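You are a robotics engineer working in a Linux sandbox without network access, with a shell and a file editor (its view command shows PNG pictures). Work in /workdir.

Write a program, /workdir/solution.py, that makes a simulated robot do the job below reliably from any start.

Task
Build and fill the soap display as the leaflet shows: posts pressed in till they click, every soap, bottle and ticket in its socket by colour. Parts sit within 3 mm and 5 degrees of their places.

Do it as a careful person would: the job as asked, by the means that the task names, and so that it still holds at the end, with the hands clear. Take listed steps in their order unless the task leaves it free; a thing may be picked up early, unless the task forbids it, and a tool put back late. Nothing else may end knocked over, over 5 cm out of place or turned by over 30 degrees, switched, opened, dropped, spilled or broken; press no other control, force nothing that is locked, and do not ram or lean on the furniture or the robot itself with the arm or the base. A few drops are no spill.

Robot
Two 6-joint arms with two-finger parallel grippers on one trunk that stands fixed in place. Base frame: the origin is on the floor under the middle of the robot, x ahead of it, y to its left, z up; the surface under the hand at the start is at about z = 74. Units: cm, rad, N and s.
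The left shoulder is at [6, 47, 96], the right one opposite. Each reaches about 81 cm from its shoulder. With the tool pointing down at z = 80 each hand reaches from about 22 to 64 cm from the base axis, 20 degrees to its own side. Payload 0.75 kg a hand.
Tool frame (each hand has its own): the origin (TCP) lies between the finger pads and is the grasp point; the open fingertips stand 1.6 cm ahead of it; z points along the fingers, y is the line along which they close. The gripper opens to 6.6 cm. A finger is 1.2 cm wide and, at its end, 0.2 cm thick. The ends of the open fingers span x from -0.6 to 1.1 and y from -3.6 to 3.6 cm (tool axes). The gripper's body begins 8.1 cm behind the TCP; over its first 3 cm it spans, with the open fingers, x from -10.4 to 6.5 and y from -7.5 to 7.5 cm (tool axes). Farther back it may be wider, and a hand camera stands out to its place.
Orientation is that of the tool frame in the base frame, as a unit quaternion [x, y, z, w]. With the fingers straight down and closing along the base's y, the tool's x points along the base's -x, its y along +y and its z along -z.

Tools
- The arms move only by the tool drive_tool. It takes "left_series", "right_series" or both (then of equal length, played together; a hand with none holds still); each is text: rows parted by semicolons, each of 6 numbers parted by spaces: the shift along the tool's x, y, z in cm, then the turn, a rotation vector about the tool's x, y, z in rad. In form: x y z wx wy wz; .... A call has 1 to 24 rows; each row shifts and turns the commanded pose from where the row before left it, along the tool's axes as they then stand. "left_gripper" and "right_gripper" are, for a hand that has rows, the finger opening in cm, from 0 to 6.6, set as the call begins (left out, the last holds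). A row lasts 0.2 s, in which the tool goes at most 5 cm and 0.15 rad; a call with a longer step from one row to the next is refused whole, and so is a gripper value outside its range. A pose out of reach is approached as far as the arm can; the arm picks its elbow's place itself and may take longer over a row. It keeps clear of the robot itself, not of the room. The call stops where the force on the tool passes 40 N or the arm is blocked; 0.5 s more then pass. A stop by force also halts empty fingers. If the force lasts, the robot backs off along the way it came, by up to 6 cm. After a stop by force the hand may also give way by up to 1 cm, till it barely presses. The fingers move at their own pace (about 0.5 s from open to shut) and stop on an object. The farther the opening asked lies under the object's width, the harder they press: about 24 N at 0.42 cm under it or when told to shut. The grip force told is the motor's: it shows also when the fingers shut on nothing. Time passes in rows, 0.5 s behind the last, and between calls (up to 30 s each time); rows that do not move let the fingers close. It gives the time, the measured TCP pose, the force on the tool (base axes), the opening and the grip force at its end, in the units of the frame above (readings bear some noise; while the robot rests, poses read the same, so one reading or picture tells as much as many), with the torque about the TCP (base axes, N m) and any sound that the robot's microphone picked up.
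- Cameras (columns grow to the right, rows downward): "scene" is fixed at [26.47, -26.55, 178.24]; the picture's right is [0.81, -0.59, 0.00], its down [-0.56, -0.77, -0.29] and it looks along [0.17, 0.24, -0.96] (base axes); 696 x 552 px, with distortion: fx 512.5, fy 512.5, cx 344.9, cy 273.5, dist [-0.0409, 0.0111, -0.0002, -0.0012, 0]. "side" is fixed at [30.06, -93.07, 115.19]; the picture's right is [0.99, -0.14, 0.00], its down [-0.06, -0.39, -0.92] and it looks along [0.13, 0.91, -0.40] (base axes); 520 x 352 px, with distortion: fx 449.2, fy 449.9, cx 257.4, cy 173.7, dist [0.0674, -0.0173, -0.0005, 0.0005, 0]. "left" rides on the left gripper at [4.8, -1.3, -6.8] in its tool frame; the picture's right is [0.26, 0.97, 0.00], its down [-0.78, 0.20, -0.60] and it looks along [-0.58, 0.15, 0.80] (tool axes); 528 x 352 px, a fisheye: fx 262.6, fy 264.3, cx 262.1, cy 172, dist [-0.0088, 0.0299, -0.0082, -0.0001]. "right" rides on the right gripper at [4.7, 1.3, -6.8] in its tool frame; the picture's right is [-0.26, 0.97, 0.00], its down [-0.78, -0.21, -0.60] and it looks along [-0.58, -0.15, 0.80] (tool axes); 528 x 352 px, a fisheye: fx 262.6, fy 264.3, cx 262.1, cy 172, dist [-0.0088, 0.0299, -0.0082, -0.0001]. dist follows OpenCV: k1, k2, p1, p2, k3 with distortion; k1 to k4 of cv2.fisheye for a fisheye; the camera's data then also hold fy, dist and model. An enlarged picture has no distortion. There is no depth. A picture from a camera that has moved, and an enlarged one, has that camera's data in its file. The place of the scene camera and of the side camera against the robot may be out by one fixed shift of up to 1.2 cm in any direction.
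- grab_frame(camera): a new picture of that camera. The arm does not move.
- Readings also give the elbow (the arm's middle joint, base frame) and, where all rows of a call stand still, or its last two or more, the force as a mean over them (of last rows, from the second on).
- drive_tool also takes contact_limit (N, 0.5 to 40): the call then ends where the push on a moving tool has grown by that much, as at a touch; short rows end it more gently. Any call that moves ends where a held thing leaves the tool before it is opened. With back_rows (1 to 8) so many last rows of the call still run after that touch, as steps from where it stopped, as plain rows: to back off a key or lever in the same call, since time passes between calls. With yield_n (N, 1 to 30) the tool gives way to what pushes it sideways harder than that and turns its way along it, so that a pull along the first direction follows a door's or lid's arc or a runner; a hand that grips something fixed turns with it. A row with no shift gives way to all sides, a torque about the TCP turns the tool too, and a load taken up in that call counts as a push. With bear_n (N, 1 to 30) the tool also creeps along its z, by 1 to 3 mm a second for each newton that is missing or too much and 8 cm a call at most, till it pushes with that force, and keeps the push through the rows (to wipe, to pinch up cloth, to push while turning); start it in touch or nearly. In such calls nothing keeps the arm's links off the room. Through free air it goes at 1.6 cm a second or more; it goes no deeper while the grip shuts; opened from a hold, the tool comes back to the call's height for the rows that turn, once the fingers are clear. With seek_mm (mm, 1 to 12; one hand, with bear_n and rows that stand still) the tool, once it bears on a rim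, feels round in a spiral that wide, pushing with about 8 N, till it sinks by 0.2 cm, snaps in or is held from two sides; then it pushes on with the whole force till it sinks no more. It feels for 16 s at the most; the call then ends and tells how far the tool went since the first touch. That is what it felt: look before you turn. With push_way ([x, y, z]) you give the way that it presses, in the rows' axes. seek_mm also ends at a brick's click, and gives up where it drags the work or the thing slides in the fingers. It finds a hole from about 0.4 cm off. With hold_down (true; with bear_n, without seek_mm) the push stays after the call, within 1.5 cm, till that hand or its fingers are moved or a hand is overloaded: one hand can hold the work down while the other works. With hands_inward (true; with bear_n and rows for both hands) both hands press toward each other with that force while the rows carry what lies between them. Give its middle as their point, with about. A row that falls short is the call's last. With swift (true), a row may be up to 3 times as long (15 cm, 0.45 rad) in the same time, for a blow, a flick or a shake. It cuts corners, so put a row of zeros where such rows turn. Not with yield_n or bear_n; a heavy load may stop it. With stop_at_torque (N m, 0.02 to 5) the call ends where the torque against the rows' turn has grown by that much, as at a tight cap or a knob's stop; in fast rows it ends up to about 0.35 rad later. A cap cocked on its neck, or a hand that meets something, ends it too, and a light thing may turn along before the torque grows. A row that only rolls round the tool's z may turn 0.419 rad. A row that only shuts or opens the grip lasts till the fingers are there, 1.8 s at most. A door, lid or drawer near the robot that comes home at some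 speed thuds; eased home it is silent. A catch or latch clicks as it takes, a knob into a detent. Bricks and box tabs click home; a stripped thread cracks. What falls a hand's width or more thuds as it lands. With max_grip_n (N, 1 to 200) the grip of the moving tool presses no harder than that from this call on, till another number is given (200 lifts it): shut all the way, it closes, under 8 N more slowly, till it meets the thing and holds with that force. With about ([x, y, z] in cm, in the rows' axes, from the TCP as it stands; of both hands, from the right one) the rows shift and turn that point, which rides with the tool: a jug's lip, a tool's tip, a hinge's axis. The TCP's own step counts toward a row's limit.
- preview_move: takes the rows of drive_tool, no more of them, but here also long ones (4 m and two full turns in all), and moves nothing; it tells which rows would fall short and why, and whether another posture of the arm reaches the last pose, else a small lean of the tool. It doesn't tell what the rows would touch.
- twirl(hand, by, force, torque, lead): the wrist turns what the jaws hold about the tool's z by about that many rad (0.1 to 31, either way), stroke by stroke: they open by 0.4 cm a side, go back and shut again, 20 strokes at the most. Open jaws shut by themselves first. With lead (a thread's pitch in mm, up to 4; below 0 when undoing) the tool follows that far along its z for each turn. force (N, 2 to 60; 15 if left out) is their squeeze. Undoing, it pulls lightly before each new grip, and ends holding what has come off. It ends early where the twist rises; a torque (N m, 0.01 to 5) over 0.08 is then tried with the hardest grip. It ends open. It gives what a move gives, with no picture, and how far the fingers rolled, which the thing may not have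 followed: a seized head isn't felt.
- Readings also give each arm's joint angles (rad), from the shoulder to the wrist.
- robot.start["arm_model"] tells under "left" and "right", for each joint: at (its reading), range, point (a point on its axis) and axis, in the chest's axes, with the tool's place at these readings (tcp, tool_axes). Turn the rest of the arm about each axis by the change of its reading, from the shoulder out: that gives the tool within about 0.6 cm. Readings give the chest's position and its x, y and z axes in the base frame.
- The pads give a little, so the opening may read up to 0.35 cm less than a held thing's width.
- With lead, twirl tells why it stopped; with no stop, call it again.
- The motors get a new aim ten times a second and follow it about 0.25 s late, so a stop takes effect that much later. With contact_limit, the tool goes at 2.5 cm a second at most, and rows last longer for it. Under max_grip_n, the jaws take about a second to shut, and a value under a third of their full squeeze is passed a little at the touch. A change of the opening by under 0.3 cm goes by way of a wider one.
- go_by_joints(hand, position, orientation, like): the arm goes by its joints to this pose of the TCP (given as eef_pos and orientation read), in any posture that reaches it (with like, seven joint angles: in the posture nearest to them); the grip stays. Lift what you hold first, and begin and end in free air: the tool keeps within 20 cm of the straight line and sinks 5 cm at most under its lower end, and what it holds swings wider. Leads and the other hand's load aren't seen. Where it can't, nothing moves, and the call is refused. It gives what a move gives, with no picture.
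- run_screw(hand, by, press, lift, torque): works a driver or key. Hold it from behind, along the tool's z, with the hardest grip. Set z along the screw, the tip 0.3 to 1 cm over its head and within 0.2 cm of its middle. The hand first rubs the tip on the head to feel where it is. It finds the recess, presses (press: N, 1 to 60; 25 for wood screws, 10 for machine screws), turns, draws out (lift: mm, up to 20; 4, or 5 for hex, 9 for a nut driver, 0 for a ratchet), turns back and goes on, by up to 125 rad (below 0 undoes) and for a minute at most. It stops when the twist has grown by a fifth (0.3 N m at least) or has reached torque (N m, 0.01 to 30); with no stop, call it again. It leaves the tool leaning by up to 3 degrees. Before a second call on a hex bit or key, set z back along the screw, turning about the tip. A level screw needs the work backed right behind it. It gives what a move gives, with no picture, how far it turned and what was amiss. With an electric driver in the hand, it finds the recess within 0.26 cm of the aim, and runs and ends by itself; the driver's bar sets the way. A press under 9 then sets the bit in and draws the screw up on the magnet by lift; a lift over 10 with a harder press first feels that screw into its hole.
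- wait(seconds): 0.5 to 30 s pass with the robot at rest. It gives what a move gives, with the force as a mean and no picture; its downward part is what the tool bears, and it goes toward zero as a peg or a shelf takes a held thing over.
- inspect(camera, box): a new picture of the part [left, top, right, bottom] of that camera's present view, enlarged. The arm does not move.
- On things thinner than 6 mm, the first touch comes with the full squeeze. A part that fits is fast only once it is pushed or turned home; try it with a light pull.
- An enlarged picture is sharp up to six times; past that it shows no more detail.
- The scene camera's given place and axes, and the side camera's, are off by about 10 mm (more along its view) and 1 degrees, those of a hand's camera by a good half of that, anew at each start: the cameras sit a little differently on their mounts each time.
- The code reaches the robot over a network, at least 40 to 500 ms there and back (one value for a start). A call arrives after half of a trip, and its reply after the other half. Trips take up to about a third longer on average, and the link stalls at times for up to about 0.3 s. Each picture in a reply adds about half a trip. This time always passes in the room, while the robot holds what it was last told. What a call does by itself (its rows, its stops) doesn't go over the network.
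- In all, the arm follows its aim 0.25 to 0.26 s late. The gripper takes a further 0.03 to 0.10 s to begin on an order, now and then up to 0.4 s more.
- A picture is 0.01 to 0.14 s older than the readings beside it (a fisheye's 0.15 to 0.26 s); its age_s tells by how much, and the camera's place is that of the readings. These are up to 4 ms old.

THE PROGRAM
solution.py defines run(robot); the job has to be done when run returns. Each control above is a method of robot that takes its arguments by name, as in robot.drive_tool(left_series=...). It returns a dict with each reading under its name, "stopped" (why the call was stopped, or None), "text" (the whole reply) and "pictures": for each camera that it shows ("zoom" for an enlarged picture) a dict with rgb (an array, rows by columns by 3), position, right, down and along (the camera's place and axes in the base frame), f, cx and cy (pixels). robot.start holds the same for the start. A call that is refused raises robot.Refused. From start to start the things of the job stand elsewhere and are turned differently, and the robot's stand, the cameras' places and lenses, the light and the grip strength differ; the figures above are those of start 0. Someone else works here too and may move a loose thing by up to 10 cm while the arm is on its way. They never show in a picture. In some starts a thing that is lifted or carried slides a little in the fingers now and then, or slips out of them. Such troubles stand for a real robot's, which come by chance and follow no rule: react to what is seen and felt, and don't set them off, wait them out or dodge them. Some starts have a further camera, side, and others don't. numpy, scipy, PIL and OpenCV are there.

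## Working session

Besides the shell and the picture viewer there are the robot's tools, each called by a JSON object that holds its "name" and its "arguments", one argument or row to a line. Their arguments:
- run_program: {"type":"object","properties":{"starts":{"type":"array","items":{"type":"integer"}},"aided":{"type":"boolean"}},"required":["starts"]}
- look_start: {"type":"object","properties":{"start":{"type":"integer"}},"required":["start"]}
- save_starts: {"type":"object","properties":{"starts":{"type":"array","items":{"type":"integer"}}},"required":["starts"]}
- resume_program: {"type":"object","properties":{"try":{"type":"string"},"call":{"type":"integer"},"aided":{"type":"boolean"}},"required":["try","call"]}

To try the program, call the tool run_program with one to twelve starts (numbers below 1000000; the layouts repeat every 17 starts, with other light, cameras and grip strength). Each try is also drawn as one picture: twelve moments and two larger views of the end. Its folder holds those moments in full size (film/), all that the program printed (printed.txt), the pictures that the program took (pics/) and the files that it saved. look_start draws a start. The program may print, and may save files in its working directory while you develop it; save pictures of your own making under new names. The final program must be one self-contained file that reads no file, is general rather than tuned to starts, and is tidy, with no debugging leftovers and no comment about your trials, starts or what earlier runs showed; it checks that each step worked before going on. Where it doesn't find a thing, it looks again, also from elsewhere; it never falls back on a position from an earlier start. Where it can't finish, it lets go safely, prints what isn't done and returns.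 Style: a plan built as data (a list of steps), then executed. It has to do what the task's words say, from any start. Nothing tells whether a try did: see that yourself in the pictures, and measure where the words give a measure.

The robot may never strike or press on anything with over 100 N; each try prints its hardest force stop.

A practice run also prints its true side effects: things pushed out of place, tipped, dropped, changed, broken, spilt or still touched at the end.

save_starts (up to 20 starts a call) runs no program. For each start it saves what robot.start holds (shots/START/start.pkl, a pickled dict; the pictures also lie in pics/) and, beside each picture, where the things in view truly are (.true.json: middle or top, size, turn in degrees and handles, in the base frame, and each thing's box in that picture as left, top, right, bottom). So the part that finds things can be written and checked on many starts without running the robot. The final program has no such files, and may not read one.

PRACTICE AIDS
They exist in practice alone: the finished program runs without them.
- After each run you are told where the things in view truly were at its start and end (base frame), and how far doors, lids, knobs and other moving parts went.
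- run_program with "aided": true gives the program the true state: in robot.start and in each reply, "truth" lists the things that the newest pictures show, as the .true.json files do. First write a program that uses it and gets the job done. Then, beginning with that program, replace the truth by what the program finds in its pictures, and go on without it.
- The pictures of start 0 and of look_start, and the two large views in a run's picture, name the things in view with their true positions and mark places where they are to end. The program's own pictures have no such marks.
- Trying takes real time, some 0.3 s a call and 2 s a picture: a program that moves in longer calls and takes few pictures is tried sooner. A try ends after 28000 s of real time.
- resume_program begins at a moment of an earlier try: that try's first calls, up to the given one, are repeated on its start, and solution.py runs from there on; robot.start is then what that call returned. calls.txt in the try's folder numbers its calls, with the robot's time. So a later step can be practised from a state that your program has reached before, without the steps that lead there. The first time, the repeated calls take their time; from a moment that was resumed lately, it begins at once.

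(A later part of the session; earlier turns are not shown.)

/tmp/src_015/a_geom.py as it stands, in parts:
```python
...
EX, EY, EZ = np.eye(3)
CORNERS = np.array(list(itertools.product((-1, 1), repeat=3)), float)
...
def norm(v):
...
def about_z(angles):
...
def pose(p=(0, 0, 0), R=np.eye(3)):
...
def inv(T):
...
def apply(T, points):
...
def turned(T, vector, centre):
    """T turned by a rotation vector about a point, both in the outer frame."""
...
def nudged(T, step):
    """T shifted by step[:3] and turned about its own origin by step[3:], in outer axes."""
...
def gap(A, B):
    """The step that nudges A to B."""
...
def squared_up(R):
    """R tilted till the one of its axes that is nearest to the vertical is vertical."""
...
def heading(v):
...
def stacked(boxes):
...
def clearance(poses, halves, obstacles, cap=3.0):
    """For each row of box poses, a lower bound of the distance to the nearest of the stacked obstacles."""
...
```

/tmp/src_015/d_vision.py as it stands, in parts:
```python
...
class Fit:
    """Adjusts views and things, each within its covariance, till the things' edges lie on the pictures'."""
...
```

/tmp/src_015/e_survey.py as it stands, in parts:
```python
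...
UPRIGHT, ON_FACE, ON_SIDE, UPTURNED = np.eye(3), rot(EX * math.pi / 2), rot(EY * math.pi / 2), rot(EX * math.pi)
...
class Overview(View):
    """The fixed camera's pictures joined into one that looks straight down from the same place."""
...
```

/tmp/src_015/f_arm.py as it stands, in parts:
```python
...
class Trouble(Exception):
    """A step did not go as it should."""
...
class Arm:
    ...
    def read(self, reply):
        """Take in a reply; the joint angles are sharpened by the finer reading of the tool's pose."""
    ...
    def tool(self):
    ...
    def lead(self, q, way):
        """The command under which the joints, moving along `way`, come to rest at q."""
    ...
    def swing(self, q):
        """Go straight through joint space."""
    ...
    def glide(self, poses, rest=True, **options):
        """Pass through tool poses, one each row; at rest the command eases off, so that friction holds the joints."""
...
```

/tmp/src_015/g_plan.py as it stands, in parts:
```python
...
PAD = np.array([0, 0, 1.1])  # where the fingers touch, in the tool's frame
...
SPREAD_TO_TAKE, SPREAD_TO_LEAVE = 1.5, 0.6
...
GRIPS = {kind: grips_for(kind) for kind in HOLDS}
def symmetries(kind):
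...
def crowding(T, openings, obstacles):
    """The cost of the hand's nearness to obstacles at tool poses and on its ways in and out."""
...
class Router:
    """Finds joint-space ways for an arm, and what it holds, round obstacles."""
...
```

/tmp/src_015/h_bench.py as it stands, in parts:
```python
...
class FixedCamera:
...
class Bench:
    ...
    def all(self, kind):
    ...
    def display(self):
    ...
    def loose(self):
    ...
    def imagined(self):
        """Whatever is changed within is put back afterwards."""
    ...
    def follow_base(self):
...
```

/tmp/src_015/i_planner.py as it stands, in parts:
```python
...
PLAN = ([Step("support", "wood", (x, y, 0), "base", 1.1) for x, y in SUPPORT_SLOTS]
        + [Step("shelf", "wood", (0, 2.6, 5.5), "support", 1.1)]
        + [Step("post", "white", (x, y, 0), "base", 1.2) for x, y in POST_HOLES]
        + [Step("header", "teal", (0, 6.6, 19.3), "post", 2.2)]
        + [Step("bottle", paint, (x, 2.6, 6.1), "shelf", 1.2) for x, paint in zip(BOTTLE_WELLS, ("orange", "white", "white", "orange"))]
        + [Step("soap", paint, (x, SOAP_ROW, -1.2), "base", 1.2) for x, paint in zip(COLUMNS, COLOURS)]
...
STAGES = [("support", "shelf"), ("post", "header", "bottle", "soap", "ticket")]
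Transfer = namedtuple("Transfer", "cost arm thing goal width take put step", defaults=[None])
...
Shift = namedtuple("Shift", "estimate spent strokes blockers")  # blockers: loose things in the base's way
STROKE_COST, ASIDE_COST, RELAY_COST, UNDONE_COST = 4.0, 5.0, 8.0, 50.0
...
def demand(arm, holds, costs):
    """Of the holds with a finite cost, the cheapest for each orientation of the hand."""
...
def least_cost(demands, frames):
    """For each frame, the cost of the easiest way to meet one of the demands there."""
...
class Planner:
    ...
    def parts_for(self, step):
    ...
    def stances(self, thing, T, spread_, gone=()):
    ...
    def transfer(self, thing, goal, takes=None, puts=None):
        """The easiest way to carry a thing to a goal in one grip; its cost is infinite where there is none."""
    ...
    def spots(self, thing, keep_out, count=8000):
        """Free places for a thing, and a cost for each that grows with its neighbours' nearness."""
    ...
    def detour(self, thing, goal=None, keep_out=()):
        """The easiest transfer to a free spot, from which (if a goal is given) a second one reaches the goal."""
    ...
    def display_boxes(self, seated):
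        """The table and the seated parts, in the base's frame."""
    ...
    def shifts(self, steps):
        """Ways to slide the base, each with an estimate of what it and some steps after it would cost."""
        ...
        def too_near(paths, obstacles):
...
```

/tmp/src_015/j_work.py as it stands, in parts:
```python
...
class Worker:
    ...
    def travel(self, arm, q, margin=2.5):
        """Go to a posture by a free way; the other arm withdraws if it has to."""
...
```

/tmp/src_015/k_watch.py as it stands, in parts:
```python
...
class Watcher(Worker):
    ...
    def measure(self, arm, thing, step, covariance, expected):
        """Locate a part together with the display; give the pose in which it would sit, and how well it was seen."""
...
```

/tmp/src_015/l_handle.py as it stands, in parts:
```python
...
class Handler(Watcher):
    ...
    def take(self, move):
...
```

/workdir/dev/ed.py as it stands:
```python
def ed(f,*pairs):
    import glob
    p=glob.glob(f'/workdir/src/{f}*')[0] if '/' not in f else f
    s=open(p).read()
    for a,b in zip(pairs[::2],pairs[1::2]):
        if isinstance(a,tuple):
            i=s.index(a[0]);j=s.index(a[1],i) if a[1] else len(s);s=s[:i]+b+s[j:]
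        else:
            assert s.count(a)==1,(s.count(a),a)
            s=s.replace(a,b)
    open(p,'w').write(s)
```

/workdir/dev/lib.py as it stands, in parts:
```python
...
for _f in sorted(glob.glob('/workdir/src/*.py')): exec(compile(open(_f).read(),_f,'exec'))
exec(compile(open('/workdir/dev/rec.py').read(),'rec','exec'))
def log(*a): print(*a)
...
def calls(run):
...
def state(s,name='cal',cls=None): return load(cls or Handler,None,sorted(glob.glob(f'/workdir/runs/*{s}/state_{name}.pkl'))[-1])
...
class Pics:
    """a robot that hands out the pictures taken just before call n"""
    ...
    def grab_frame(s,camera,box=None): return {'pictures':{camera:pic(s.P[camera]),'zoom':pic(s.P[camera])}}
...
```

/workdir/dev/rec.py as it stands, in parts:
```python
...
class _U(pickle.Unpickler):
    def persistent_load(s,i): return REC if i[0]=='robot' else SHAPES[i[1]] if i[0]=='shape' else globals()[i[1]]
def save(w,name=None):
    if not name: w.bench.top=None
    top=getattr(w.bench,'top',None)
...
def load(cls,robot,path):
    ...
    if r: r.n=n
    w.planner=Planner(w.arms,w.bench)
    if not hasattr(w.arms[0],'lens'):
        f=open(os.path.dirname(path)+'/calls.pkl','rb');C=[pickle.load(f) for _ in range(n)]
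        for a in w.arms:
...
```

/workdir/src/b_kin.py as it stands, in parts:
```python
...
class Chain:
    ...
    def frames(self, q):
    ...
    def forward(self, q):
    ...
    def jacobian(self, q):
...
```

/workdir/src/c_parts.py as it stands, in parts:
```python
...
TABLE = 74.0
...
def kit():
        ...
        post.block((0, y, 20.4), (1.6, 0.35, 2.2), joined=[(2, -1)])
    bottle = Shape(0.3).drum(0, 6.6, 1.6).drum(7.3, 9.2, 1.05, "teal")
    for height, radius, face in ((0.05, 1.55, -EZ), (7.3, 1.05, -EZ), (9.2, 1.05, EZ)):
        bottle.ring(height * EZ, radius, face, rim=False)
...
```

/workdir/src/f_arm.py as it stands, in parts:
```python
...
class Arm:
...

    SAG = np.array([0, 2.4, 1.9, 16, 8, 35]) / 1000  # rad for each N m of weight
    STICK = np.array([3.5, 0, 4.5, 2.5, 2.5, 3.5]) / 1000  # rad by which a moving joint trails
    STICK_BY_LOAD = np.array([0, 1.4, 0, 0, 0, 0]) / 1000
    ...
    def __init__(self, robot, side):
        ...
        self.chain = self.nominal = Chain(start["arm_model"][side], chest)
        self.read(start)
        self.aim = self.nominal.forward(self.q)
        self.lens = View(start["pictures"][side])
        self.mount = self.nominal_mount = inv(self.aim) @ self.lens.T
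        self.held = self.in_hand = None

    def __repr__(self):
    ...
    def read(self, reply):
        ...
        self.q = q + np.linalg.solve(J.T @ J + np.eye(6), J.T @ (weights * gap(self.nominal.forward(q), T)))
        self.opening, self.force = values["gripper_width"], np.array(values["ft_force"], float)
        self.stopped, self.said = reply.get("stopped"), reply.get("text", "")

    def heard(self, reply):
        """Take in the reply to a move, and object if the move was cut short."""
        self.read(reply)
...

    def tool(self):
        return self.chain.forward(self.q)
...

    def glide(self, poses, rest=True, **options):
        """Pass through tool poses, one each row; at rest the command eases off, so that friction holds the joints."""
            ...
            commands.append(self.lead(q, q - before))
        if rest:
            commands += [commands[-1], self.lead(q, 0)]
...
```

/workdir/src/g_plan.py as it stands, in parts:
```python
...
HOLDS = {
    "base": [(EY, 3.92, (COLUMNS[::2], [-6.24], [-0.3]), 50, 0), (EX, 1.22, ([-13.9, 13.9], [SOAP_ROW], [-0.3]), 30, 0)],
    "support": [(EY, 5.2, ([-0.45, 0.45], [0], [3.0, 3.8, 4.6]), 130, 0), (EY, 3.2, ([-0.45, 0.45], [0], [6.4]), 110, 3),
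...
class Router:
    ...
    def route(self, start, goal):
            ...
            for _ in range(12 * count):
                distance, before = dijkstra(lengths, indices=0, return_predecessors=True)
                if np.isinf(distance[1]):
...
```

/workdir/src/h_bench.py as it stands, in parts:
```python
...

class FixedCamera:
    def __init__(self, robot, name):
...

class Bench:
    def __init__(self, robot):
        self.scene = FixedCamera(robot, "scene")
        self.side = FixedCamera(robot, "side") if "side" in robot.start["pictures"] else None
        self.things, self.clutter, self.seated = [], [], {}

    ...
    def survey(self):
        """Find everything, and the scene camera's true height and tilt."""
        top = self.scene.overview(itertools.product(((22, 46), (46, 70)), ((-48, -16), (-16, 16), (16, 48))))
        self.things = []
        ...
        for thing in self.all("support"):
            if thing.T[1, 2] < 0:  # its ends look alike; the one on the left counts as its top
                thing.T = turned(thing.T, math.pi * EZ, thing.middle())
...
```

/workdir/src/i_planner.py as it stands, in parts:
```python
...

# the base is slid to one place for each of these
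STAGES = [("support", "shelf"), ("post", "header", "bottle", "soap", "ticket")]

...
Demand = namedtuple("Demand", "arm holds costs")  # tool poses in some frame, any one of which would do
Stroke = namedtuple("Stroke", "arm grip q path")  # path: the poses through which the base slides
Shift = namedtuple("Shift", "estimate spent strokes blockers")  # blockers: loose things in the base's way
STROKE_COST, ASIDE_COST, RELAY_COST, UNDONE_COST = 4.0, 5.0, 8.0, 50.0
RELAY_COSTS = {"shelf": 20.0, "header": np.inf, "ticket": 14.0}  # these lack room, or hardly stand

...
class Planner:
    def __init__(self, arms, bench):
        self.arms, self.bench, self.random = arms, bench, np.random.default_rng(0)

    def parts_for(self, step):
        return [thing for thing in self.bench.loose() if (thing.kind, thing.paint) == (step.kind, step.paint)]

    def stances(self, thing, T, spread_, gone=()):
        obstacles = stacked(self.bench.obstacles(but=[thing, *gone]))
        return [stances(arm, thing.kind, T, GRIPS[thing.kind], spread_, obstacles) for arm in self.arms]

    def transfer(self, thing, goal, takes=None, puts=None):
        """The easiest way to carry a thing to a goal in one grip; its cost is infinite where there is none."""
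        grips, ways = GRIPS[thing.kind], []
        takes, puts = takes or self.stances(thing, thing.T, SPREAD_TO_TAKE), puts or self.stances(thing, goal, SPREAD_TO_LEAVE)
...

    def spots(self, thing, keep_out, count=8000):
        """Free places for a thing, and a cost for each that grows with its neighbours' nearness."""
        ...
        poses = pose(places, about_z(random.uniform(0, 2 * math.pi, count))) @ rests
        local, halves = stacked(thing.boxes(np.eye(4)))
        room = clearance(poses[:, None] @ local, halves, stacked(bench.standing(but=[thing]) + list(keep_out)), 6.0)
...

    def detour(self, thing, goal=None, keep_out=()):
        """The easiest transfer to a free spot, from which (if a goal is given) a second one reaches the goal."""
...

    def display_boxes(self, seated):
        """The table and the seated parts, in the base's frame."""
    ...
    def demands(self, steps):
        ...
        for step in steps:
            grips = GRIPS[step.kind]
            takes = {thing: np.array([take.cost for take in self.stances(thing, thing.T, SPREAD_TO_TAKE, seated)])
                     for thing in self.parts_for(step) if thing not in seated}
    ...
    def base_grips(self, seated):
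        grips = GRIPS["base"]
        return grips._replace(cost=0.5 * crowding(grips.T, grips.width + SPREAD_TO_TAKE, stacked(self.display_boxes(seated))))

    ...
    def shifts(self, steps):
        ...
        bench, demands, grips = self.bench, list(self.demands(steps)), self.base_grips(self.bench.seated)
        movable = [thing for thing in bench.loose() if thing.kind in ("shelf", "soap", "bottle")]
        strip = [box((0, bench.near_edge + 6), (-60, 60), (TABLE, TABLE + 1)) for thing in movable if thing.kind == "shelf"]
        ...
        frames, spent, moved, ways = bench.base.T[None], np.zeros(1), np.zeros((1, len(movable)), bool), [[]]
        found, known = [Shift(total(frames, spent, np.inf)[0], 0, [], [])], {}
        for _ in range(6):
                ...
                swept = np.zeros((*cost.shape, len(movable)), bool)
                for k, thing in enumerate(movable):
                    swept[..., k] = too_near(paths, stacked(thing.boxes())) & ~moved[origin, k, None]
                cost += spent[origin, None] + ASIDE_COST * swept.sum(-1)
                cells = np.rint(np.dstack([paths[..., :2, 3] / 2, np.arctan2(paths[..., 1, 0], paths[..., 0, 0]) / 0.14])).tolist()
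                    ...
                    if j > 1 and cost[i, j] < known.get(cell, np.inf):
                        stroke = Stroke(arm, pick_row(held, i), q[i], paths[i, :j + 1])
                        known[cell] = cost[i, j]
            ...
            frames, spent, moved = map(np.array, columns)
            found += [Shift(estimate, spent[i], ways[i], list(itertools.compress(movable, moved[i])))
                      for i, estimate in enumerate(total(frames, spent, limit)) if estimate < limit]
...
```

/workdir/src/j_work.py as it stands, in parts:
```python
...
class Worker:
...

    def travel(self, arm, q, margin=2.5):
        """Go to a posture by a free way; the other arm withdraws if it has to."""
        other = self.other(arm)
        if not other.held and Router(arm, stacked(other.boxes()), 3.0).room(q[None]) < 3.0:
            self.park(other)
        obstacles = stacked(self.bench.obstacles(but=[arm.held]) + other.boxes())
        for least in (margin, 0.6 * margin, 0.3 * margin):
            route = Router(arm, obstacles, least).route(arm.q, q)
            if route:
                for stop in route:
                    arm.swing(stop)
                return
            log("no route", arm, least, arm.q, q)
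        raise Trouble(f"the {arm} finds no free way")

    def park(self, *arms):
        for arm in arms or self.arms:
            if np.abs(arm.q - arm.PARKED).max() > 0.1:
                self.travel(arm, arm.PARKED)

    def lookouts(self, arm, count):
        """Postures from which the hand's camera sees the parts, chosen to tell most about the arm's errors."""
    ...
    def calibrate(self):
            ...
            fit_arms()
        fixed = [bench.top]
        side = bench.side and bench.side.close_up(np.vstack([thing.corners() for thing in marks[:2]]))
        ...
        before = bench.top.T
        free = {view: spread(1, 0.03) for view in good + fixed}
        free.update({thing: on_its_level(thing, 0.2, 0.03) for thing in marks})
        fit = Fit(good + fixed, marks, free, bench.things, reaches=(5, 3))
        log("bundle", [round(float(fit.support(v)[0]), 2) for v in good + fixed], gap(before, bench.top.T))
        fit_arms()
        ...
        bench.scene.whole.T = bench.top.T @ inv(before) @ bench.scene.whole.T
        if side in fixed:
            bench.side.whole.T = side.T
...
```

View /workdir/v/a.png

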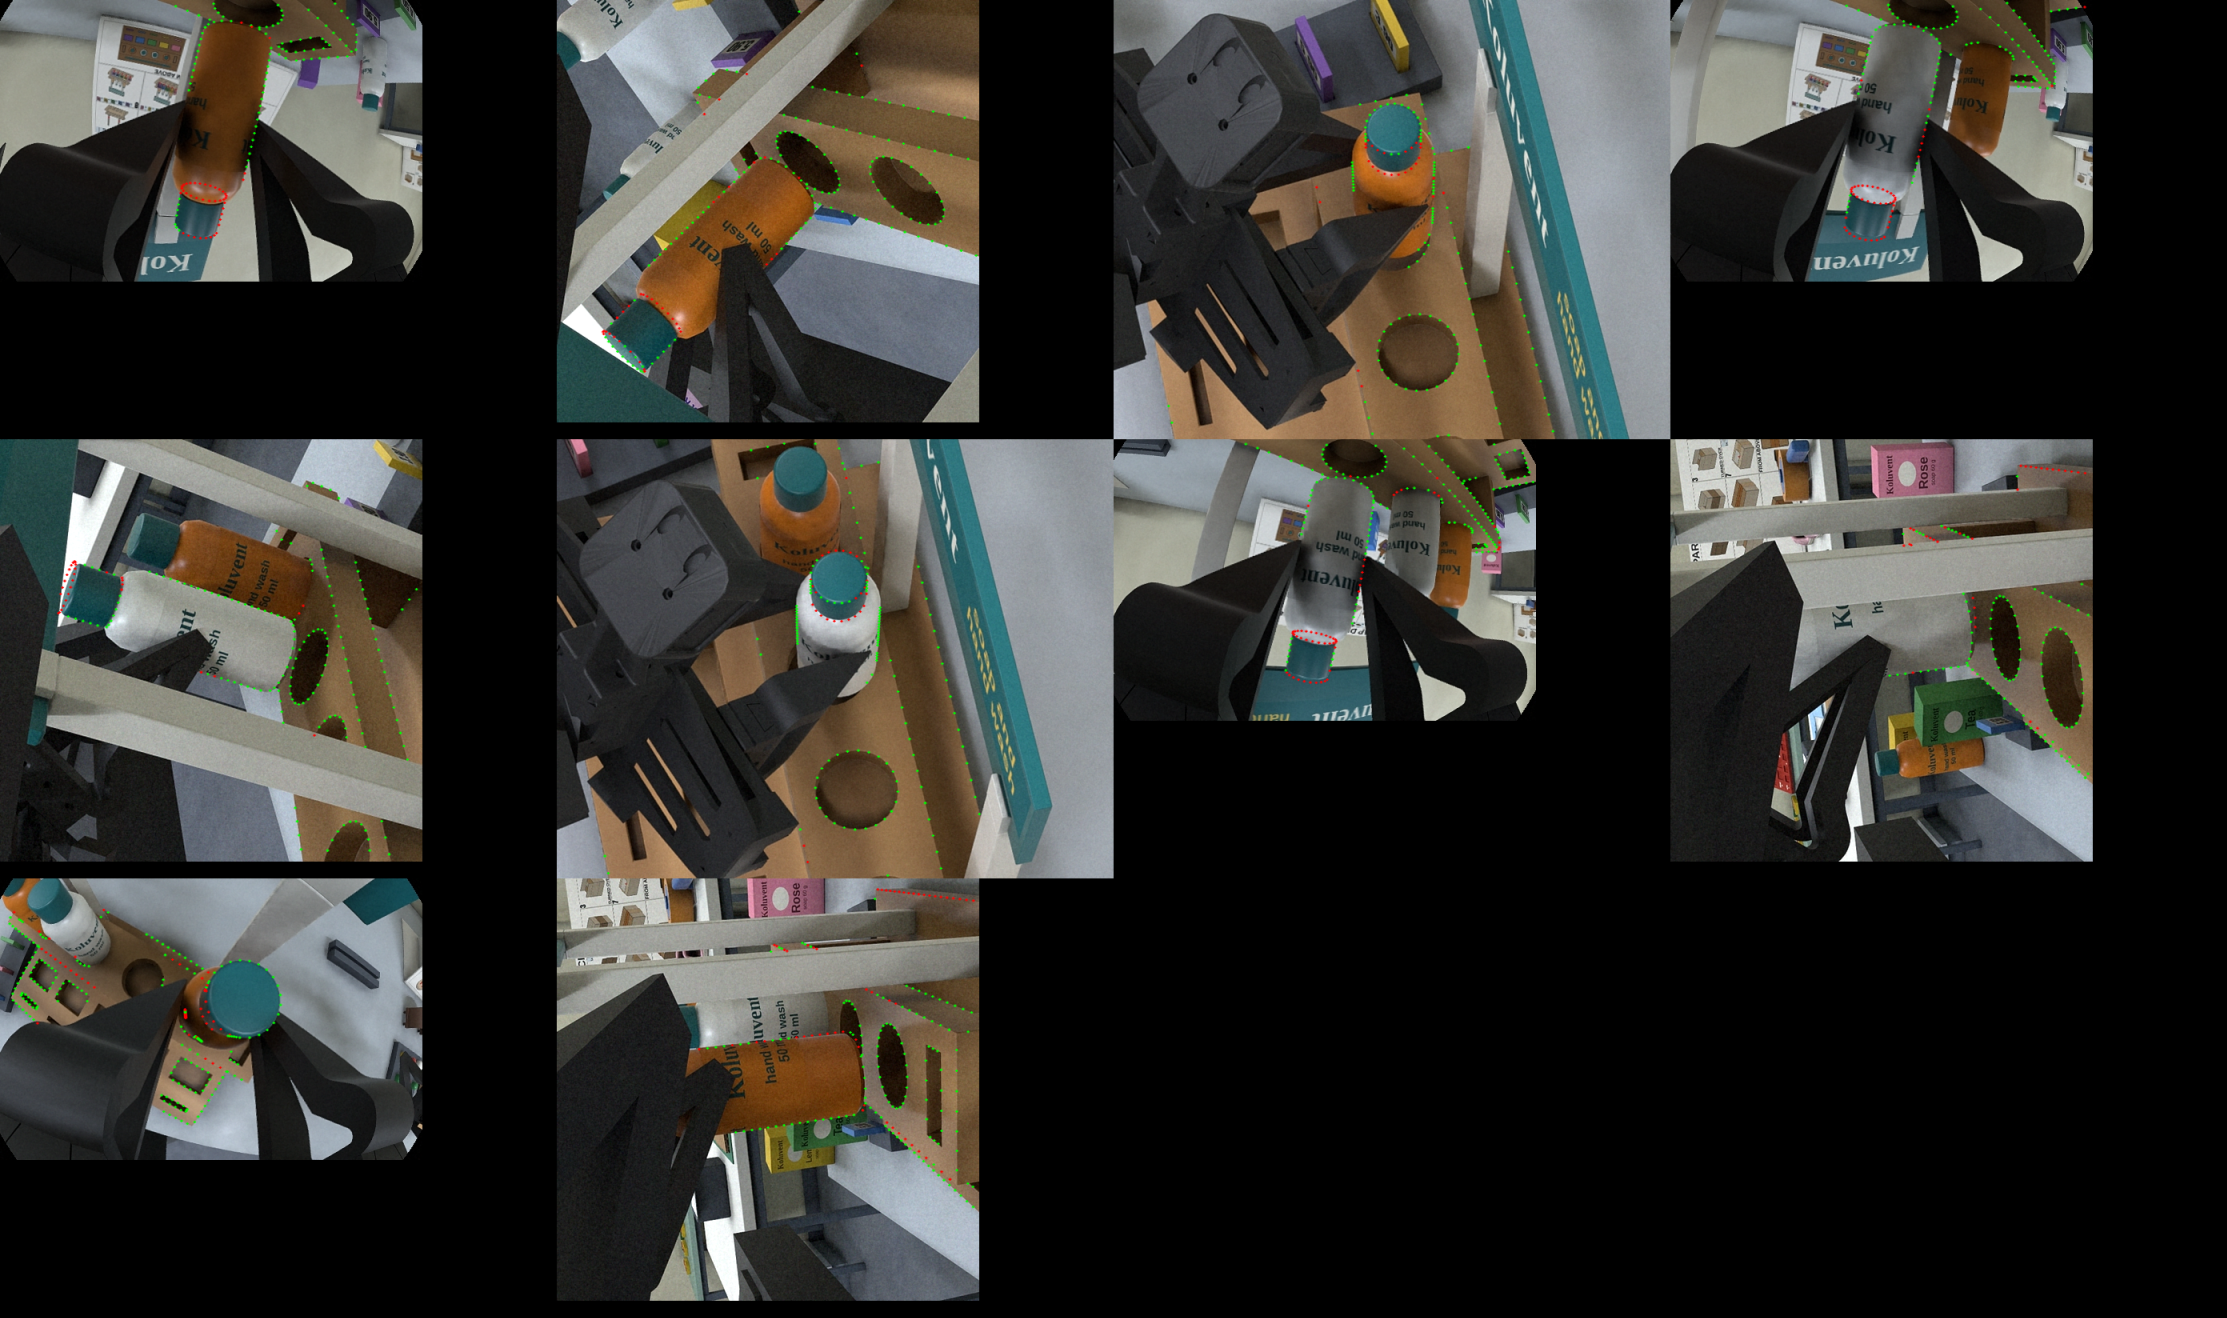

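```bash
cd /workdir && export OMP_NUM_THREADS=1 && cat > /tmp/t.py <<'E'
exec(open('/workdir/dev/lib.py').read())
C=calls('015_start177');S=[]
def log(*a): pass
for prev,n,k,pad in [(404,425,6,4.4),(433,452,7,4.4),(460,477,8,4.4),(485,501,9,5.4)]:
    w=load(Job,None,f'runs/015_start177/state_{prev}.pkl');r=Pics(C,n)
    for o in (*w.arms,w.bench.scene): o.robot=r
    i=n
    while C[i][0]!='drive_tool': i-=1
    j=i
    while C[j][1].get('left_gripper')!=0: j-=1
    a=w.arms[0];a.read(C[j][2]);st=PLAN[k];t=min(w.planner.parts_for(st),key=lambda t:norm(t.middle()-a.tool()[:3,3]))
    was=inv(a.tool())@t.T
    for x in w.arms: x.read(C[i][2])
    S.append((w,a,t,st,was,w.bench.base.T))
def snap(*a): pass
for lo,hi,rc,zb,rb in [(7.5,9.2,1.05,.05,1.55),(7.6,9.2,1.05,.05,1.55),(7.6,9.1,1.05,.05,1.55),(7.5,9.1,1.05,.05,1.55),(7.6,9.2,1.0,.05,1.55),(7.7,9.2,1.05,.05,1.55),(7.6,9.2,1.05,.1,1.55),(7.6,9.2,1.05,.15,1.55),(7.6,9.15,1.03,.1,1.55)]:
    b=Shape(.3).drum(0,6.6,1.6).drum(lo,hi,rc,'teal')
    for h,r,f in((zb,rb,-EZ),(lo,rc,-EZ),(hi,rc,EZ)): b.ring(h*EZ,r,f,False)
    o=[]
    for w,a,t,st,was,B in S:
        t.shape=b;t.T=a.tool()@was;w.bench.base.T=B
        _,(sh,n)=w.measure(a,t,st,spread([0.45, 0.15, 0.45], [0.025, 0.1, 0.025], a.tool() @ pose(PAD), t.T[:3, 3]),lambda:a.tool()@was)
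        o+=[sh,apply(inv(t.T)@a.tool(),PAD)[2]]
    print(lo,hi,rc,zb,rb,np.round(o[::2],2),np.round(o[1::2],2),np.mean(o[::2]).round(3))
E
python3 /tmp/t.py
```

```text
7.5 9.2 1.05 0.05 1.55 [0.65 0.62 0.49 0.62] [4.53 4.48 4.16 5.31] 0.595
7.6 9.2 1.05 0.05 1.55 [0.61 0.62 0.59 0.73] [4.52 4.48 4.15 5.29] 0.636
7.6 9.1 1.05 0.05 1.55 [0.61 0.6  0.59 0.7 ] [4.46 4.53 4.15 5.26] 0.623
7.5 9.1 1.05 0.05 1.55 [0.6  0.63 0.49 0.66] [4.49 4.4  4.16 5.25] 0.596
7.6 9.2 1.0 0.05 1.55 [0.6  0.6  0.56 0.65] [4.5  4.47 4.16 5.25] 0.602
7.7 9.2 1.05 0.05 1.55 [0.62 0.61 0.63 0.66] [4.52 4.48 4.16 5.3 ] 0.631
7.6 9.2 1.05 0.1 1.55 [0.62 0.63 0.58 0.66] [4.56 4.51 4.2  5.33] 0.624
7.6 9.2 1.05 0.15 1.55 [0.61 0.6  0.51 0.68] [4.58 4.56 4.25 5.36] 0.599
7.6 9.15 1.03 0.1 1.55 [0.6  0.6  0.58 0.66] [4.57 4.56 4.2  5.29] 0.611
```

```bash
cd /workdir && python3 - <<'E'
exec(open('dev/ed.py').read())
ed('c_','drum(7.3, 9.2, 1.05, "teal")','drum(7.6, 9.2, 1.05, "teal")','((0.05, 1.55, -EZ), (7.3, 1.05, -EZ)','((0.08, 1.55, -EZ), (7.6, 1.05, -EZ)')
ed('f_','''    STICK = np.array''','''    GIVE = np.array([5, 3.6, 2.6, 15, 9, 35]) / 1000  # rad for each N m that a joint exerts
    STICK = np.array''',
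'''        self.read(start)
''','''        self.sounds = ""
        self.read(start)
''',
'''        self.held = self.in_hand = None
''','''        self.held = self.in_hand = self.held_width = None
''',
'''        self.opening, self.force = values["gripper_width"], np.array(values["ft_force"], float)
        self.stopped, self.said = reply.get("stopped"), reply.get("text", "")
''','''        self.opening, self.force = values["gripper_width"], np.array(values["ft_force"], float)
        self.sounds += reply.get("heard") or ""
''',
('        """Take in the reply to a move','    def tool'),'''        """Take in the reply to a move, and object if the move was cut short or the load is gone."""
        self.read(reply)
        thing = self.held
        if reply.get("stopped"):
            self.aim = self.nominal.forward(self.q)
        if thing:
            thing.T = self.tool() @ self.in_hand
            if self.opening < 0.6 * self.held_width:
                self.held = None
                raise Trouble(f"the {thing} has slipped out of the fingers")
        if reply.get("stopped"):
            raise Trouble(f"the {self} was stopped ({reply['stopped']})")

''',
('    def glide','        if rest:'),'''    def glide(self, poses, rest=True, push=0, **options):
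        """Pass through tool poses, one each row, pressing down with `push` N; at rest the command eases off."""
        q, commands = self.q, []
        for T in poses:
            q, before = self.chain.nearest(T, q), q
            commands.append(self.lead(q, q - before) - push / 100 * self.GIVE * self.chain.jacobian(q)[2])
''')
ed('g_','[-0.3]), 30, 0)]','[-0.3]), 20, 0)]')

ed('h_',('class FixedCamera','class Bench'),'''class SceneCamera:
    def __init__(self, robot):
        self.robot = robot
        self.whole = View(robot.start["pictures"]["scene"])

    def picture(self, frame=None):
        if frame is None:
            view = View(self.robot.grab_frame(camera="scene")["pictures"]["scene"], self.whole.grey)
        else:
            view = View(self.robot.inspect(camera="scene", box=frame)["pictures"]["zoom"], self.whole.grey)
        view.T = self.whole.T
        return view

    def close_up(self, points):
        """An enlarged picture round some points, or None where they are out of view."""
        if self.whole.shows(self.whole.project(points)).mean() < 0.5:
            return None
        return self.picture(self.whole.frame_round(points, self.whole.size))

    def overview(self):
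        """The whole view, sharpened where the arms can reach."""
        tiles = [(x, y, TABLE) + CORNERS * (12, 16, 0) for x in (34, 58) for y in (-32, 0, 32)]
        return Overview([view for view in [self.picture(), *map(self.close_up, tiles)] if view])


''',
'''        self.scene = FixedCamera(robot, "scene")
        self.side = FixedCamera(robot, "side") if "side" in robot.start["pictures"] else None
''','''        self.scene = SceneCamera(robot)
''',
'self.scene.overview(itertools.product(((22, 46), (46, 70)), ((-48, -16), (-16, 16), (16, 48))))','self.scene.overview()',
'if thing.T[1, 2] < 0:  # its ends look alike; the one on the left','if thing.T[1, 2] > 0:  # its ends look alike; the one on the right')
ed('j_',('        fixed = [bench.top]','        before = '),'',
'''for view in good + fixed}''','''for view in [*good, bench.top]}''',
'Fit(good + fixed,','Fit([*good, bench.top],','for v in good + fixed]','for v in good]',
('        if side in fixed:',None),'',
('    def travel','    def lookouts'),'''    def travel(self, arm, q, margin=2.5):
        """Go to a posture by a free way; the other arm withdraws if it has to."""
        other = self.other(arm)
        for attempt, least in enumerate(margin * np.array([1, 0.6, 0.6, 0.3])):
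            crowded = attempt == 2 or Router(arm, stacked(other.boxes()), 3.0).room(q[None]) < 3.0
            if crowded and not other.held and q is not arm.PARKED:
                self.park(other)
            route = Router(arm, stacked(self.bench.obstacles(but=[arm.held]) + other.boxes()), least).route(arm.q, q)
            if route:
                for stop in route:
                    arm.swing(stop)
                return
            log("no route", arm, least, arm.q, q)
        raise Trouble(f"the {arm} finds no free way")

    def park(self, *arms):
        for arm in arms or sorted(self.arms, key=lambda one: -one.tool()[2, 3]):
            if np.abs(arm.q - arm.PARKED).max() > 0.1:
                self.travel(arm, arm.PARKED)

''')

ed('i_',
'''# the base is slid to one place for each of these
''','''# the base is slid to one place for each of these; the header would creep along its forks if it were slid later
''',
'''Shift = namedtuple("Shift", "estimate spent strokes blockers")  # blockers: loose things in the base's way''',
'''Shift = namedtuple("Shift", "estimate spent strokes end")''',
'''Stroke = namedtuple("Stroke", "arm grip q path")  # path: the poses through which the base slides''',
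'''Stroke = namedtuple("Stroke", "arm grip q path blockers")  # the poses through which the base slides; things in its way''',
'''        self.arms, self.bench, self.random = arms, bench, np.random.default_rng(0)
''','''        self.arms, self.bench, self.random = arms, bench, np.random.default_rng(0)
        self.grips = dict(GRIPS)

    def shun(self, kind, hold):
        """Make the grips that resemble one which has failed dearer."""
        grips = self.grips[kind]
        alike = ((symmetries(kind)[:, None] @ grips.T)[..., :3, 2] @ hold[:3, 2]).max(0) > 0.97
        self.grips[kind] = grips._replace(cost=grips.cost + alike)
''',
('    def stances(self, thing','    def transfer'),'''    def stances(self, thing, T, spread_, gone=(), extra=()):
        obstacles = stacked([*self.bench.obstacles(but=[thing, *gone]), *extra])
        return [stances(arm, thing.kind, T, GRIPS[thing.kind], spread_, obstacles) for arm in self.arms]

''',
'grips, ways = GRIPS[thing.kind], []','grips, ways = self.grips[thing.kind], []',
('    def spots','        local, halves = stacked(thing.boxes'),'''    def spots(self, thing, keep_out, count=9000):
        """Free places for a thing, and a cost for each that grows with its neighbours' nearness."""
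        bench, random = self.bench, self.random
        rests = [thing.T[:3, :3]] if thing.kind in ("support", "post", "shelf") else [UPRIGHT, thing.T[:3, :3]]
        rests = np.array([thing.resting(squared_up(R), np.zeros(2)) for R in rests])[random.integers(len(rests), size=count)]
        places, turns = random.uniform((20, -40, 0), (62, 45, 0), (count, 3)), random.uniform(0, 2 * math.pi, count)
        places[::3], turns[::3] = random.normal(thing.middle() * (1, 1, 0), (8, 5, 0), (count // 3, 3)), random.normal(0, 0.2, count // 3)
        if thing.kind == "support":  # the shelf, which lies between the arms, serves as a table too
            places[:300] = apply(bench.all("shelf")[0].T, random.uniform((-8, 0, 1.8), (8, 0, 1.8), (300, 3))) - TABLE * EZ
        poses = pose(places, about_z(turns)) @ rests
''',
('    def detour','    def display_boxes'),'''    def detour(self, thing, puts=None, keep_out=(), to_come=()):
        """The easiest transfer to a free spot, from which a second one reaches the stances `puts`, if given."""
        grips, (spots, cost) = self.grips[thing.kind], self.spots(thing, keep_out)
        takes = self.stances(thing, thing.T, SPREAD_TO_TAKE)
        holds = symmetries(thing.kind)[:, None] @ grips.T
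        hope = cost + sum(least_cost([demand(arm, holds, grips.cost + end.cost) for arm, end in zip(self.arms, ends)], spots)
                          for ends in (takes, puts or takes))
        ways = []
        for i in np.argsort(hope)[:min(40, np.isfinite(hope).sum())]:
            there = self.stances(thing, spots[i], SPREAD_TO_TAKE, extra=to_come)
            first = self.transfer(thing, spots[i], takes, there)
            total = cost[i] + first.cost + self.transfer(thing, None, there, puts or takes).cost
            if np.isfinite(total):
                ways.append(first._replace(cost=total))
                if len(ways) == 4:
                    break
        return min(ways, key=lambda way: way.cost, default=Transfer(np.inf, None, thing, thing.T, 0, None, None))

    def next_move(self, step):
        """The transfer to make next for a step: its part to its seat or to a handier spot, or a neighbour out of the way."""
        goal, parts = self.bench.base.T @ pose(step.seat), self.parts_for(step)
        puts = self.stances(parts[0], goal, SPREAD_TO_LEAVE)
        ways = [self.transfer(part, goal, puts=puts)._replace(step=step) for part in parts]
        if min(way.cost for way in ways) > RELAY_COST:
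            ways += [way._replace(cost=way.cost + 4) for way in (self.detour(part, puts) for part in parts)]
        if np.isinf(min(way.cost for way in ways)) and np.isinf(self.grip_cost(parts[0])):
            near = [other for other in self.neighbours(parts[0], 10.0) if other not in parts and other.kind != "header"]
            if np.isfinite(self.grip_cost(parts[0], near)):
                for other in near:
                    way = self.detour(other, keep_out=[(T, half + 10) for T, half in parts[0].boxes()])
                    ways.append(way._replace(cost=way.cost + min(self.grip_cost(parts[0], [other]), 20)))
        return min(ways, key=lambda way: way.cost)

    def neighbours(self, thing, within):
        return [other for other in self.bench.loose()
                if other is not thing and clearance(*stacked(other.boxes()), stacked(thing.boxes()), within) < within]

    def grip_cost(self, thing, gone=()):
        return min(take.cost.min() for take in self.stances(thing, thing.T, SPREAD_TO_TAKE, gone))

    def outlook(self, steps, shift):
        """For each part that a shift would sweep or hem in: the stances at its seat, and the display by then."""
        bench = self.bench
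        wanted = {thing: (None, []) for stroke in shift.strokes for thing in stroke.blockers}
        with bench.imagined():
            bench.base.T = shift.end
            for step in steps:
                bench.follow_base()
                cost, part = min(((self.grip_cost(part), part) for part in self.parts_for(step)), key=lambda pair: pair[0])
                if part in wanted or part.kind in MOVABLE and cost > RELAY_COST and self.grip_cost(part, bench.display()) < cost - 3:
                    wanted[part] = (self.stances(part, bench.base.T @ pose(step.seat), SPREAD_TO_LEAVE),
                                    [b for thing in bench.display() for b in thing.boxes()])
                bench.seated[part] = pose(step.seat)
        return wanted

    def clear_and_slide(self, steps, shift):
        """Imagine a shift's strokes, with the parts in its way put aside as soon as they can be; None if they cannot."""
        bench, actions, wanted = self.bench, [], self.outlook(steps, shift)
        yard = [(pose(shift.end[:3, 3]), np.array([30, 19, 5]))]
        for i, stroke in enumerate([*shift.strokes, None]):
            swept = [b for later in shift.strokes[i:] for T in later.path[::-2] for b in bench.base.boxes(T)]
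            for thing in sorted(wanted, key=lambda part: MOVABLE.index(part.kind)):
                (puts, to_come), keep_out = wanted[thing], swept + yard * (thing.kind in ("soap", "bottle"))
                move = self.detour(thing, puts, keep_out, to_come)
                if np.isinf(move.cost) and puts:
                    move = self.detour(thing, None, keep_out, to_come)
                if np.isfinite(move.cost):
                    actions.append(move)
                    thing.T = move.goal
                    del wanted[thing]
                elif stroke and thing in stroke.blockers:
                    log("  stuck", thing, i)
                    return None
            if stroke:
                actions.append(stroke)
                bench.base.T = stroke.path[-1]
                bench.follow_base()
        return actions

    def rehearse(self, steps, limit):
        """Imagine some steps and give their cost; one that cannot be done counts much."""
        bench, cost = self.bench, 0
        for step in itertools.takewhile(lambda _: cost < limit, steps):
            own = 0
            for _ in range(3):
                move = self.next_move(step)
                move.thing.T, own = move.goal, own + move.cost
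                if move.step or np.isinf(own):
                    break
            cost += min(own if move.step else np.inf, UNDONE_COST * (2 if step is steps[0] else 1))
            bench.seated[move.thing if move.step else self.parts_for(step)[0]] = pose(step.seat)
            bench.follow_base()
        return cost

    def arrangement(self, steps):
        """The transfers and strokes that bring the base to where some steps are easiest, their own trouble counted."""
        best, least, tried = [], np.inf, []
        for shift in sorted(self.shifts(steps), key=lambda other: other.estimate):
            if len(tried) == 14 or 1.2 * shift.estimate + 2 > least:
                break
            if not shift.strokes or all(norm(gap(shift.end, other) / np.repeat([3.5, 0.25], 3)) > 1 for other in tried):
                tried.append(shift.end)
                with self.bench.imagined():
                    actions = self.clear_and_slide(steps, shift)
                    if actions is None:
                        continue
                    cost = shift.spent + sum(ASIDE_COST + 0.2 * move.cost for move in actions if isinstance(move, Transfer))
                    cost += self.rehearse(steps, least - cost)
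                log("  rehearsed", shift.end[:2, 3], math.degrees(heading(shift.end[:3, 0])), [getattr(a, "thing", a.arm.side[0]) for a in actions], shift.estimate, cost)
                if cost < least:
                    best, least = actions, cost
        return best

''',
'            grips = GRIPS[step.kind]\n','            grips = self.grips[step.kind]\n',
'''        grips = GRIPS["base"]
        return grips._replace(cost=0.5 * crowding(grips.T, grips.width + SPREAD_TO_TAKE, stacked(self.display_boxes(seated))))''',
'''        grips, around = self.grips["base"], stacked(self.display_boxes(seated))
        return grips._replace(cost=grips.cost + 0.5 * crowding(grips.T, grips.width + SPREAD_TO_TAKE, around))''',
'if thing.kind in ("shelf", "soap", "bottle")]','if thing.kind in MOVABLE]',
'''RELAY_COSTS = {''','''MOVABLE = ("soap", "bottle", "support", "post", "shelf")  # these may be put aside, in this order
RELAY_COSTS = {''',
'[Shift(total(frames, spent, np.inf)[0], 0, [], [])]','[Shift(total(frames, spent, np.inf)[0], 0, [], bench.base.T)]',
'''                    swept[..., k] = too_near(paths, stacked(thing.boxes())) & ~moved[origin, k, None]
''','''                    room_for_it = self.neighbours(thing, 8.0) if thing.kind == "shelf" else []
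                    together = [other is thing or other in room_for_it and other.kind in ("soap", "bottle") for other in movable]
                    swept[..., together] |= too_near(paths, stacked(thing.boxes()))[..., None]
                swept &= ~moved[origin, None]
''','for k, thing in enumerate(movable):','for thing in movable:',
'q[i], paths[i, :j + 1])','q[i], paths[i, :j + 1], list(itertools.compress(movable, swept[i, j])))',
'Shift(estimate, spent[i], ways[i], list(itertools.compress(movable, moved[i])))','Shift(estimate, spent[i] - ASIDE_COST * moved[i].sum(), ways[i], frames[i])')
ed('/workdir/dev/rec.py',"    def persistent_load(s,i): return","    def persistent_load(s,i):\n        if i==('class','FixedCamera'): return SceneCamera\n        return",
"    w.planner=Planner(w.arms,w.bench)\n","    w.planner=Planner(w.arms,w.bench)\n    for a in w.arms: a.sounds=''\n")
E
cat > dev/plan_test.py <<'E'
exec(open('/workdir/dev/lib.py').read())
import time
V='-v' in sys.argv
def log(*a):
    if V: print(*[round(float(x),1) if isinstance(x,float) else x for x in a])
def P(T): return '(%.0f,%.0f,%.0f)'%(T[0,3],T[1,3],np.degrees(heading(T[:3,0])))
rng=np.random.default_rng(1)
for s in [a for a in sys.argv[1:] if a[0]!='-']:
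    w=state(s);b=w.bench;p=Planner(w.arms,b);out=[s,P(b.base.T)]
    for t in b.all('support'):
        if t.T[1,2]>0: t.T=turned(t.T,math.pi*EZ,t.middle())
    for kinds in STAGES:
        steps=[x for x in PLAN if x.kind in kinds];out.append('\n  ');t=time.time()
        for _ in range(12):
            A=p.arrangement(steps)
            if not A: break
            for k in A:
                if isinstance(k,Transfer): out.append('aside-%s%s'%(k.thing.kind[:2],P(k.goal)));k.thing.T=k.goal
                else:
                    out.append(k.arm.side[0]+'>'+P(k.path[-1]));b.base.T=k.path[-1]
                    if '-r' in sys.argv: b.base.T=nudged(b.base.T,rng.normal(size=6)*[.4,.4,0,0,0,.04])
                    b.follow_base()
                    if '-r' in sys.argv: break
            if '-r' not in sys.argv: break
        out.append('[%.0fs]'%(time.time()-t))
        for st in steps:
            for _ in range(3):
                y=p.next_move(st);y.thing.T=y.goal
                if y.step or not y.arm: break
                out.append('R'+y.arm.side[0]+('' if y.thing.kind==st.kind else str(y.thing)))
            out.append('%s:%s%.0f'%(st.kind[:2],y.arm.side[0],y.cost))
            b.seated[y.thing]=pose(st.seat);b.follow_base()
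    print(*out,flush=True)
E
time dev/pt
```

```text
170 (49,-8,-86) 
   r>(45,-8,-86) [7s] su:r5 Rr su:r3 sh:r2 
   aside-po(29,-41,77) aside-po(29,-35,81) r>(40,-15,-102) r>(45,-18,-99) r>(38,-4,-177) [11s] po:r0 po:r0 he:r0 bo:l1 bo:l1 bo:l1 bo:l2 so:l2 so:l2 so:l2 so:l5 so:l2 ti:l2 ti:l1 ti:l1 ti:l0 ti:l0
171 (52,-10,-95) 
   r>(49,-12,-91) [5s] su:r5 su:r2 sh:r2 
   r>(39,-10,-94) l>(46,-10,-129) [13s] Rr po:l4 po:r0 he:r3 bo:l1 bo:l2 bo:l3 bo:l4 Rl so:l1 so:l2 Rl so:l2 so:l3 Rl so:r2 ti:l2 ti:l1 ti:l1 ti:l2 ti:l2
172 (53,2,-96) 
   l>(45,1,-92) [12s] Rr su:l2 Rr su:r1 sh:l2 
   l>(38,2,-92) [32s] po:linf po:r0 he:r1 bo:l0 bo:l0 bo:l1 bo:linf so:l0 so:l2 so:l2 so:l3 so:l6 ti:l1 ti:l1 ti:l1 ti:l1 ti:l5
173 (54,-6,-90) 
   r>(50,-7,-100) [9s] su:r6 su:r2 sh:r2 
   aside-so(52,35,-177) aside-po(31,-26,86) r>(39,-2,-154) l>(42,3,179) [8s] po:r0 po:r0 he:r1 bo:l0 bo:l1 bo:l1 bo:l1 so:l2 so:l2 so:l2 so:l2 so:l6 ti:l1 ti:l1 ti:l0 ti:l0 ti:l1
174 (47,2,-89) 
   [8s] Rr su:l5 su:r5 sh:r4 
   r>(40,-2,-111) l>(43,-2,-122) [13s] Rr po:l2 po:r1 he:r0 bo:l0 bo:l0 bo:l1 bo:l2 so:l1 so:l2 so:l3 Rl so:r2 so:r2 ti:l1 ti:l1 ti:l1 ti:l1 ti:l2
179 (49,4,99) 
   [7s] Rr su:r1 Rr su:l4 sh:l1 
   aside-po(29,-32,77) l>(46,2,109) l>(40,-10,170) r>(35,-4,-179) l>(40,7,172) [7s] po:r0 po:r0 he:r1 bo:l0 bo:l0 bo:l0 bo:l2 so:l3 so:l2 so:l2 so:l2 so:l2 ti:l2 ti:l1 ti:l0 ti:l0 ti:l0
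177 (45,8,-93) 
   [7s] Rr su:l7 su:r2 sh:l1 
   aside-so(57,35,27) l>(37,7,-91) [31s] Rr po:l2 po:r7 he:r5 bo:l0 bo:l0 bo:l0 bo:l2 so:l0 so:l2 so:l2 so:l3 so:l2 ti:l3 ti:l1 Rl ti:l1 ti:l1 Rl ti:l2
181 (57,-2,-89) 
   aside-so(30,-32,63) aside-sh(32,-4,93) r>(47,-2,-91) [6s] Rr su:l2 su:r1 sh:r3 
   r>(41,-3,-115) [9s] Rr po:l0 po:r1 he:r3 bo:l0 bo:l0 bo:l2 Rl bo:r0 Rr so:l0 so:l2 so:l5 so:l5 so:l5 ti:l1 ti:l1 ti:l1 ti:l2 Rl ti:r2
182 (49,5,91) 
   [5s] su:r2 Rr su:l1 sh:l1 
   aside-po(30,-39,94) aside-po(33,-35,98) l>(42,-13,152) r>(40,-17,173) r>(40,-21,-173) r>(42,-5,-179) [9s] po:r0 po:r0 he:r0 bo:l1 bo:l1 bo:l1 bo:l1 Rl so:l3 so:l2 so:l2 so:l2 so:l2 ti:l3 ti:l2 ti:l1 ti:l0 ti:l0
183 (55,1,86) 
   l>(51,3,102) [4s] su:r4 Rr su:l4 sh:l2 
   aside-po(54,-34,-100) l>(46,-12,166) r>(42,-13,-179) r>(43,-5,-180) l>(49,6,168) l>(45,5,179) [8s] po:r1 po:r0 he:r4 bo:l0 bo:l0 bo:l1 bo:l1 Rl so:l2 so:l2 so:l2 so:l2 so:l2 ti:l3 ti:l1 ti:l1 ti:l0 ti:l0
185 (57,-8,-81) 
   aside-sh(35,-10,87) r>(51,-9,-101) [5s] su:r5 su:r1 sh:r2 
   r>(45,-10,-125) [9s] Rr po:l1 po:r1 he:r3 bo:l0 bo:l1 bo:l2 bo:l5 so:l2 so:l2 so:l3 Rl so:l3 so:l6 ti:l1 ti:l1 ti:l1 ti:l1 ti:l4
186 (44,-6,-93) 
   [6s] su:r3 Rr su:r3 sh:r1 
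   aside-po(24,-38,85) aside-po(28,-45,89) r>(38,-15,-106) r>(36,0,-176) [9s] po:r0 po:r0 he:r0 bo:l0 bo:l1 bo:l1 bo:l2 so:l1 so:l2 so:l2 so:l2 so:l2 ti:l1 ti:l1 ti:l0 ti:l1 ti:l2
real	2m30.771s
user	4m29.623s
sys	0m3.933s
```

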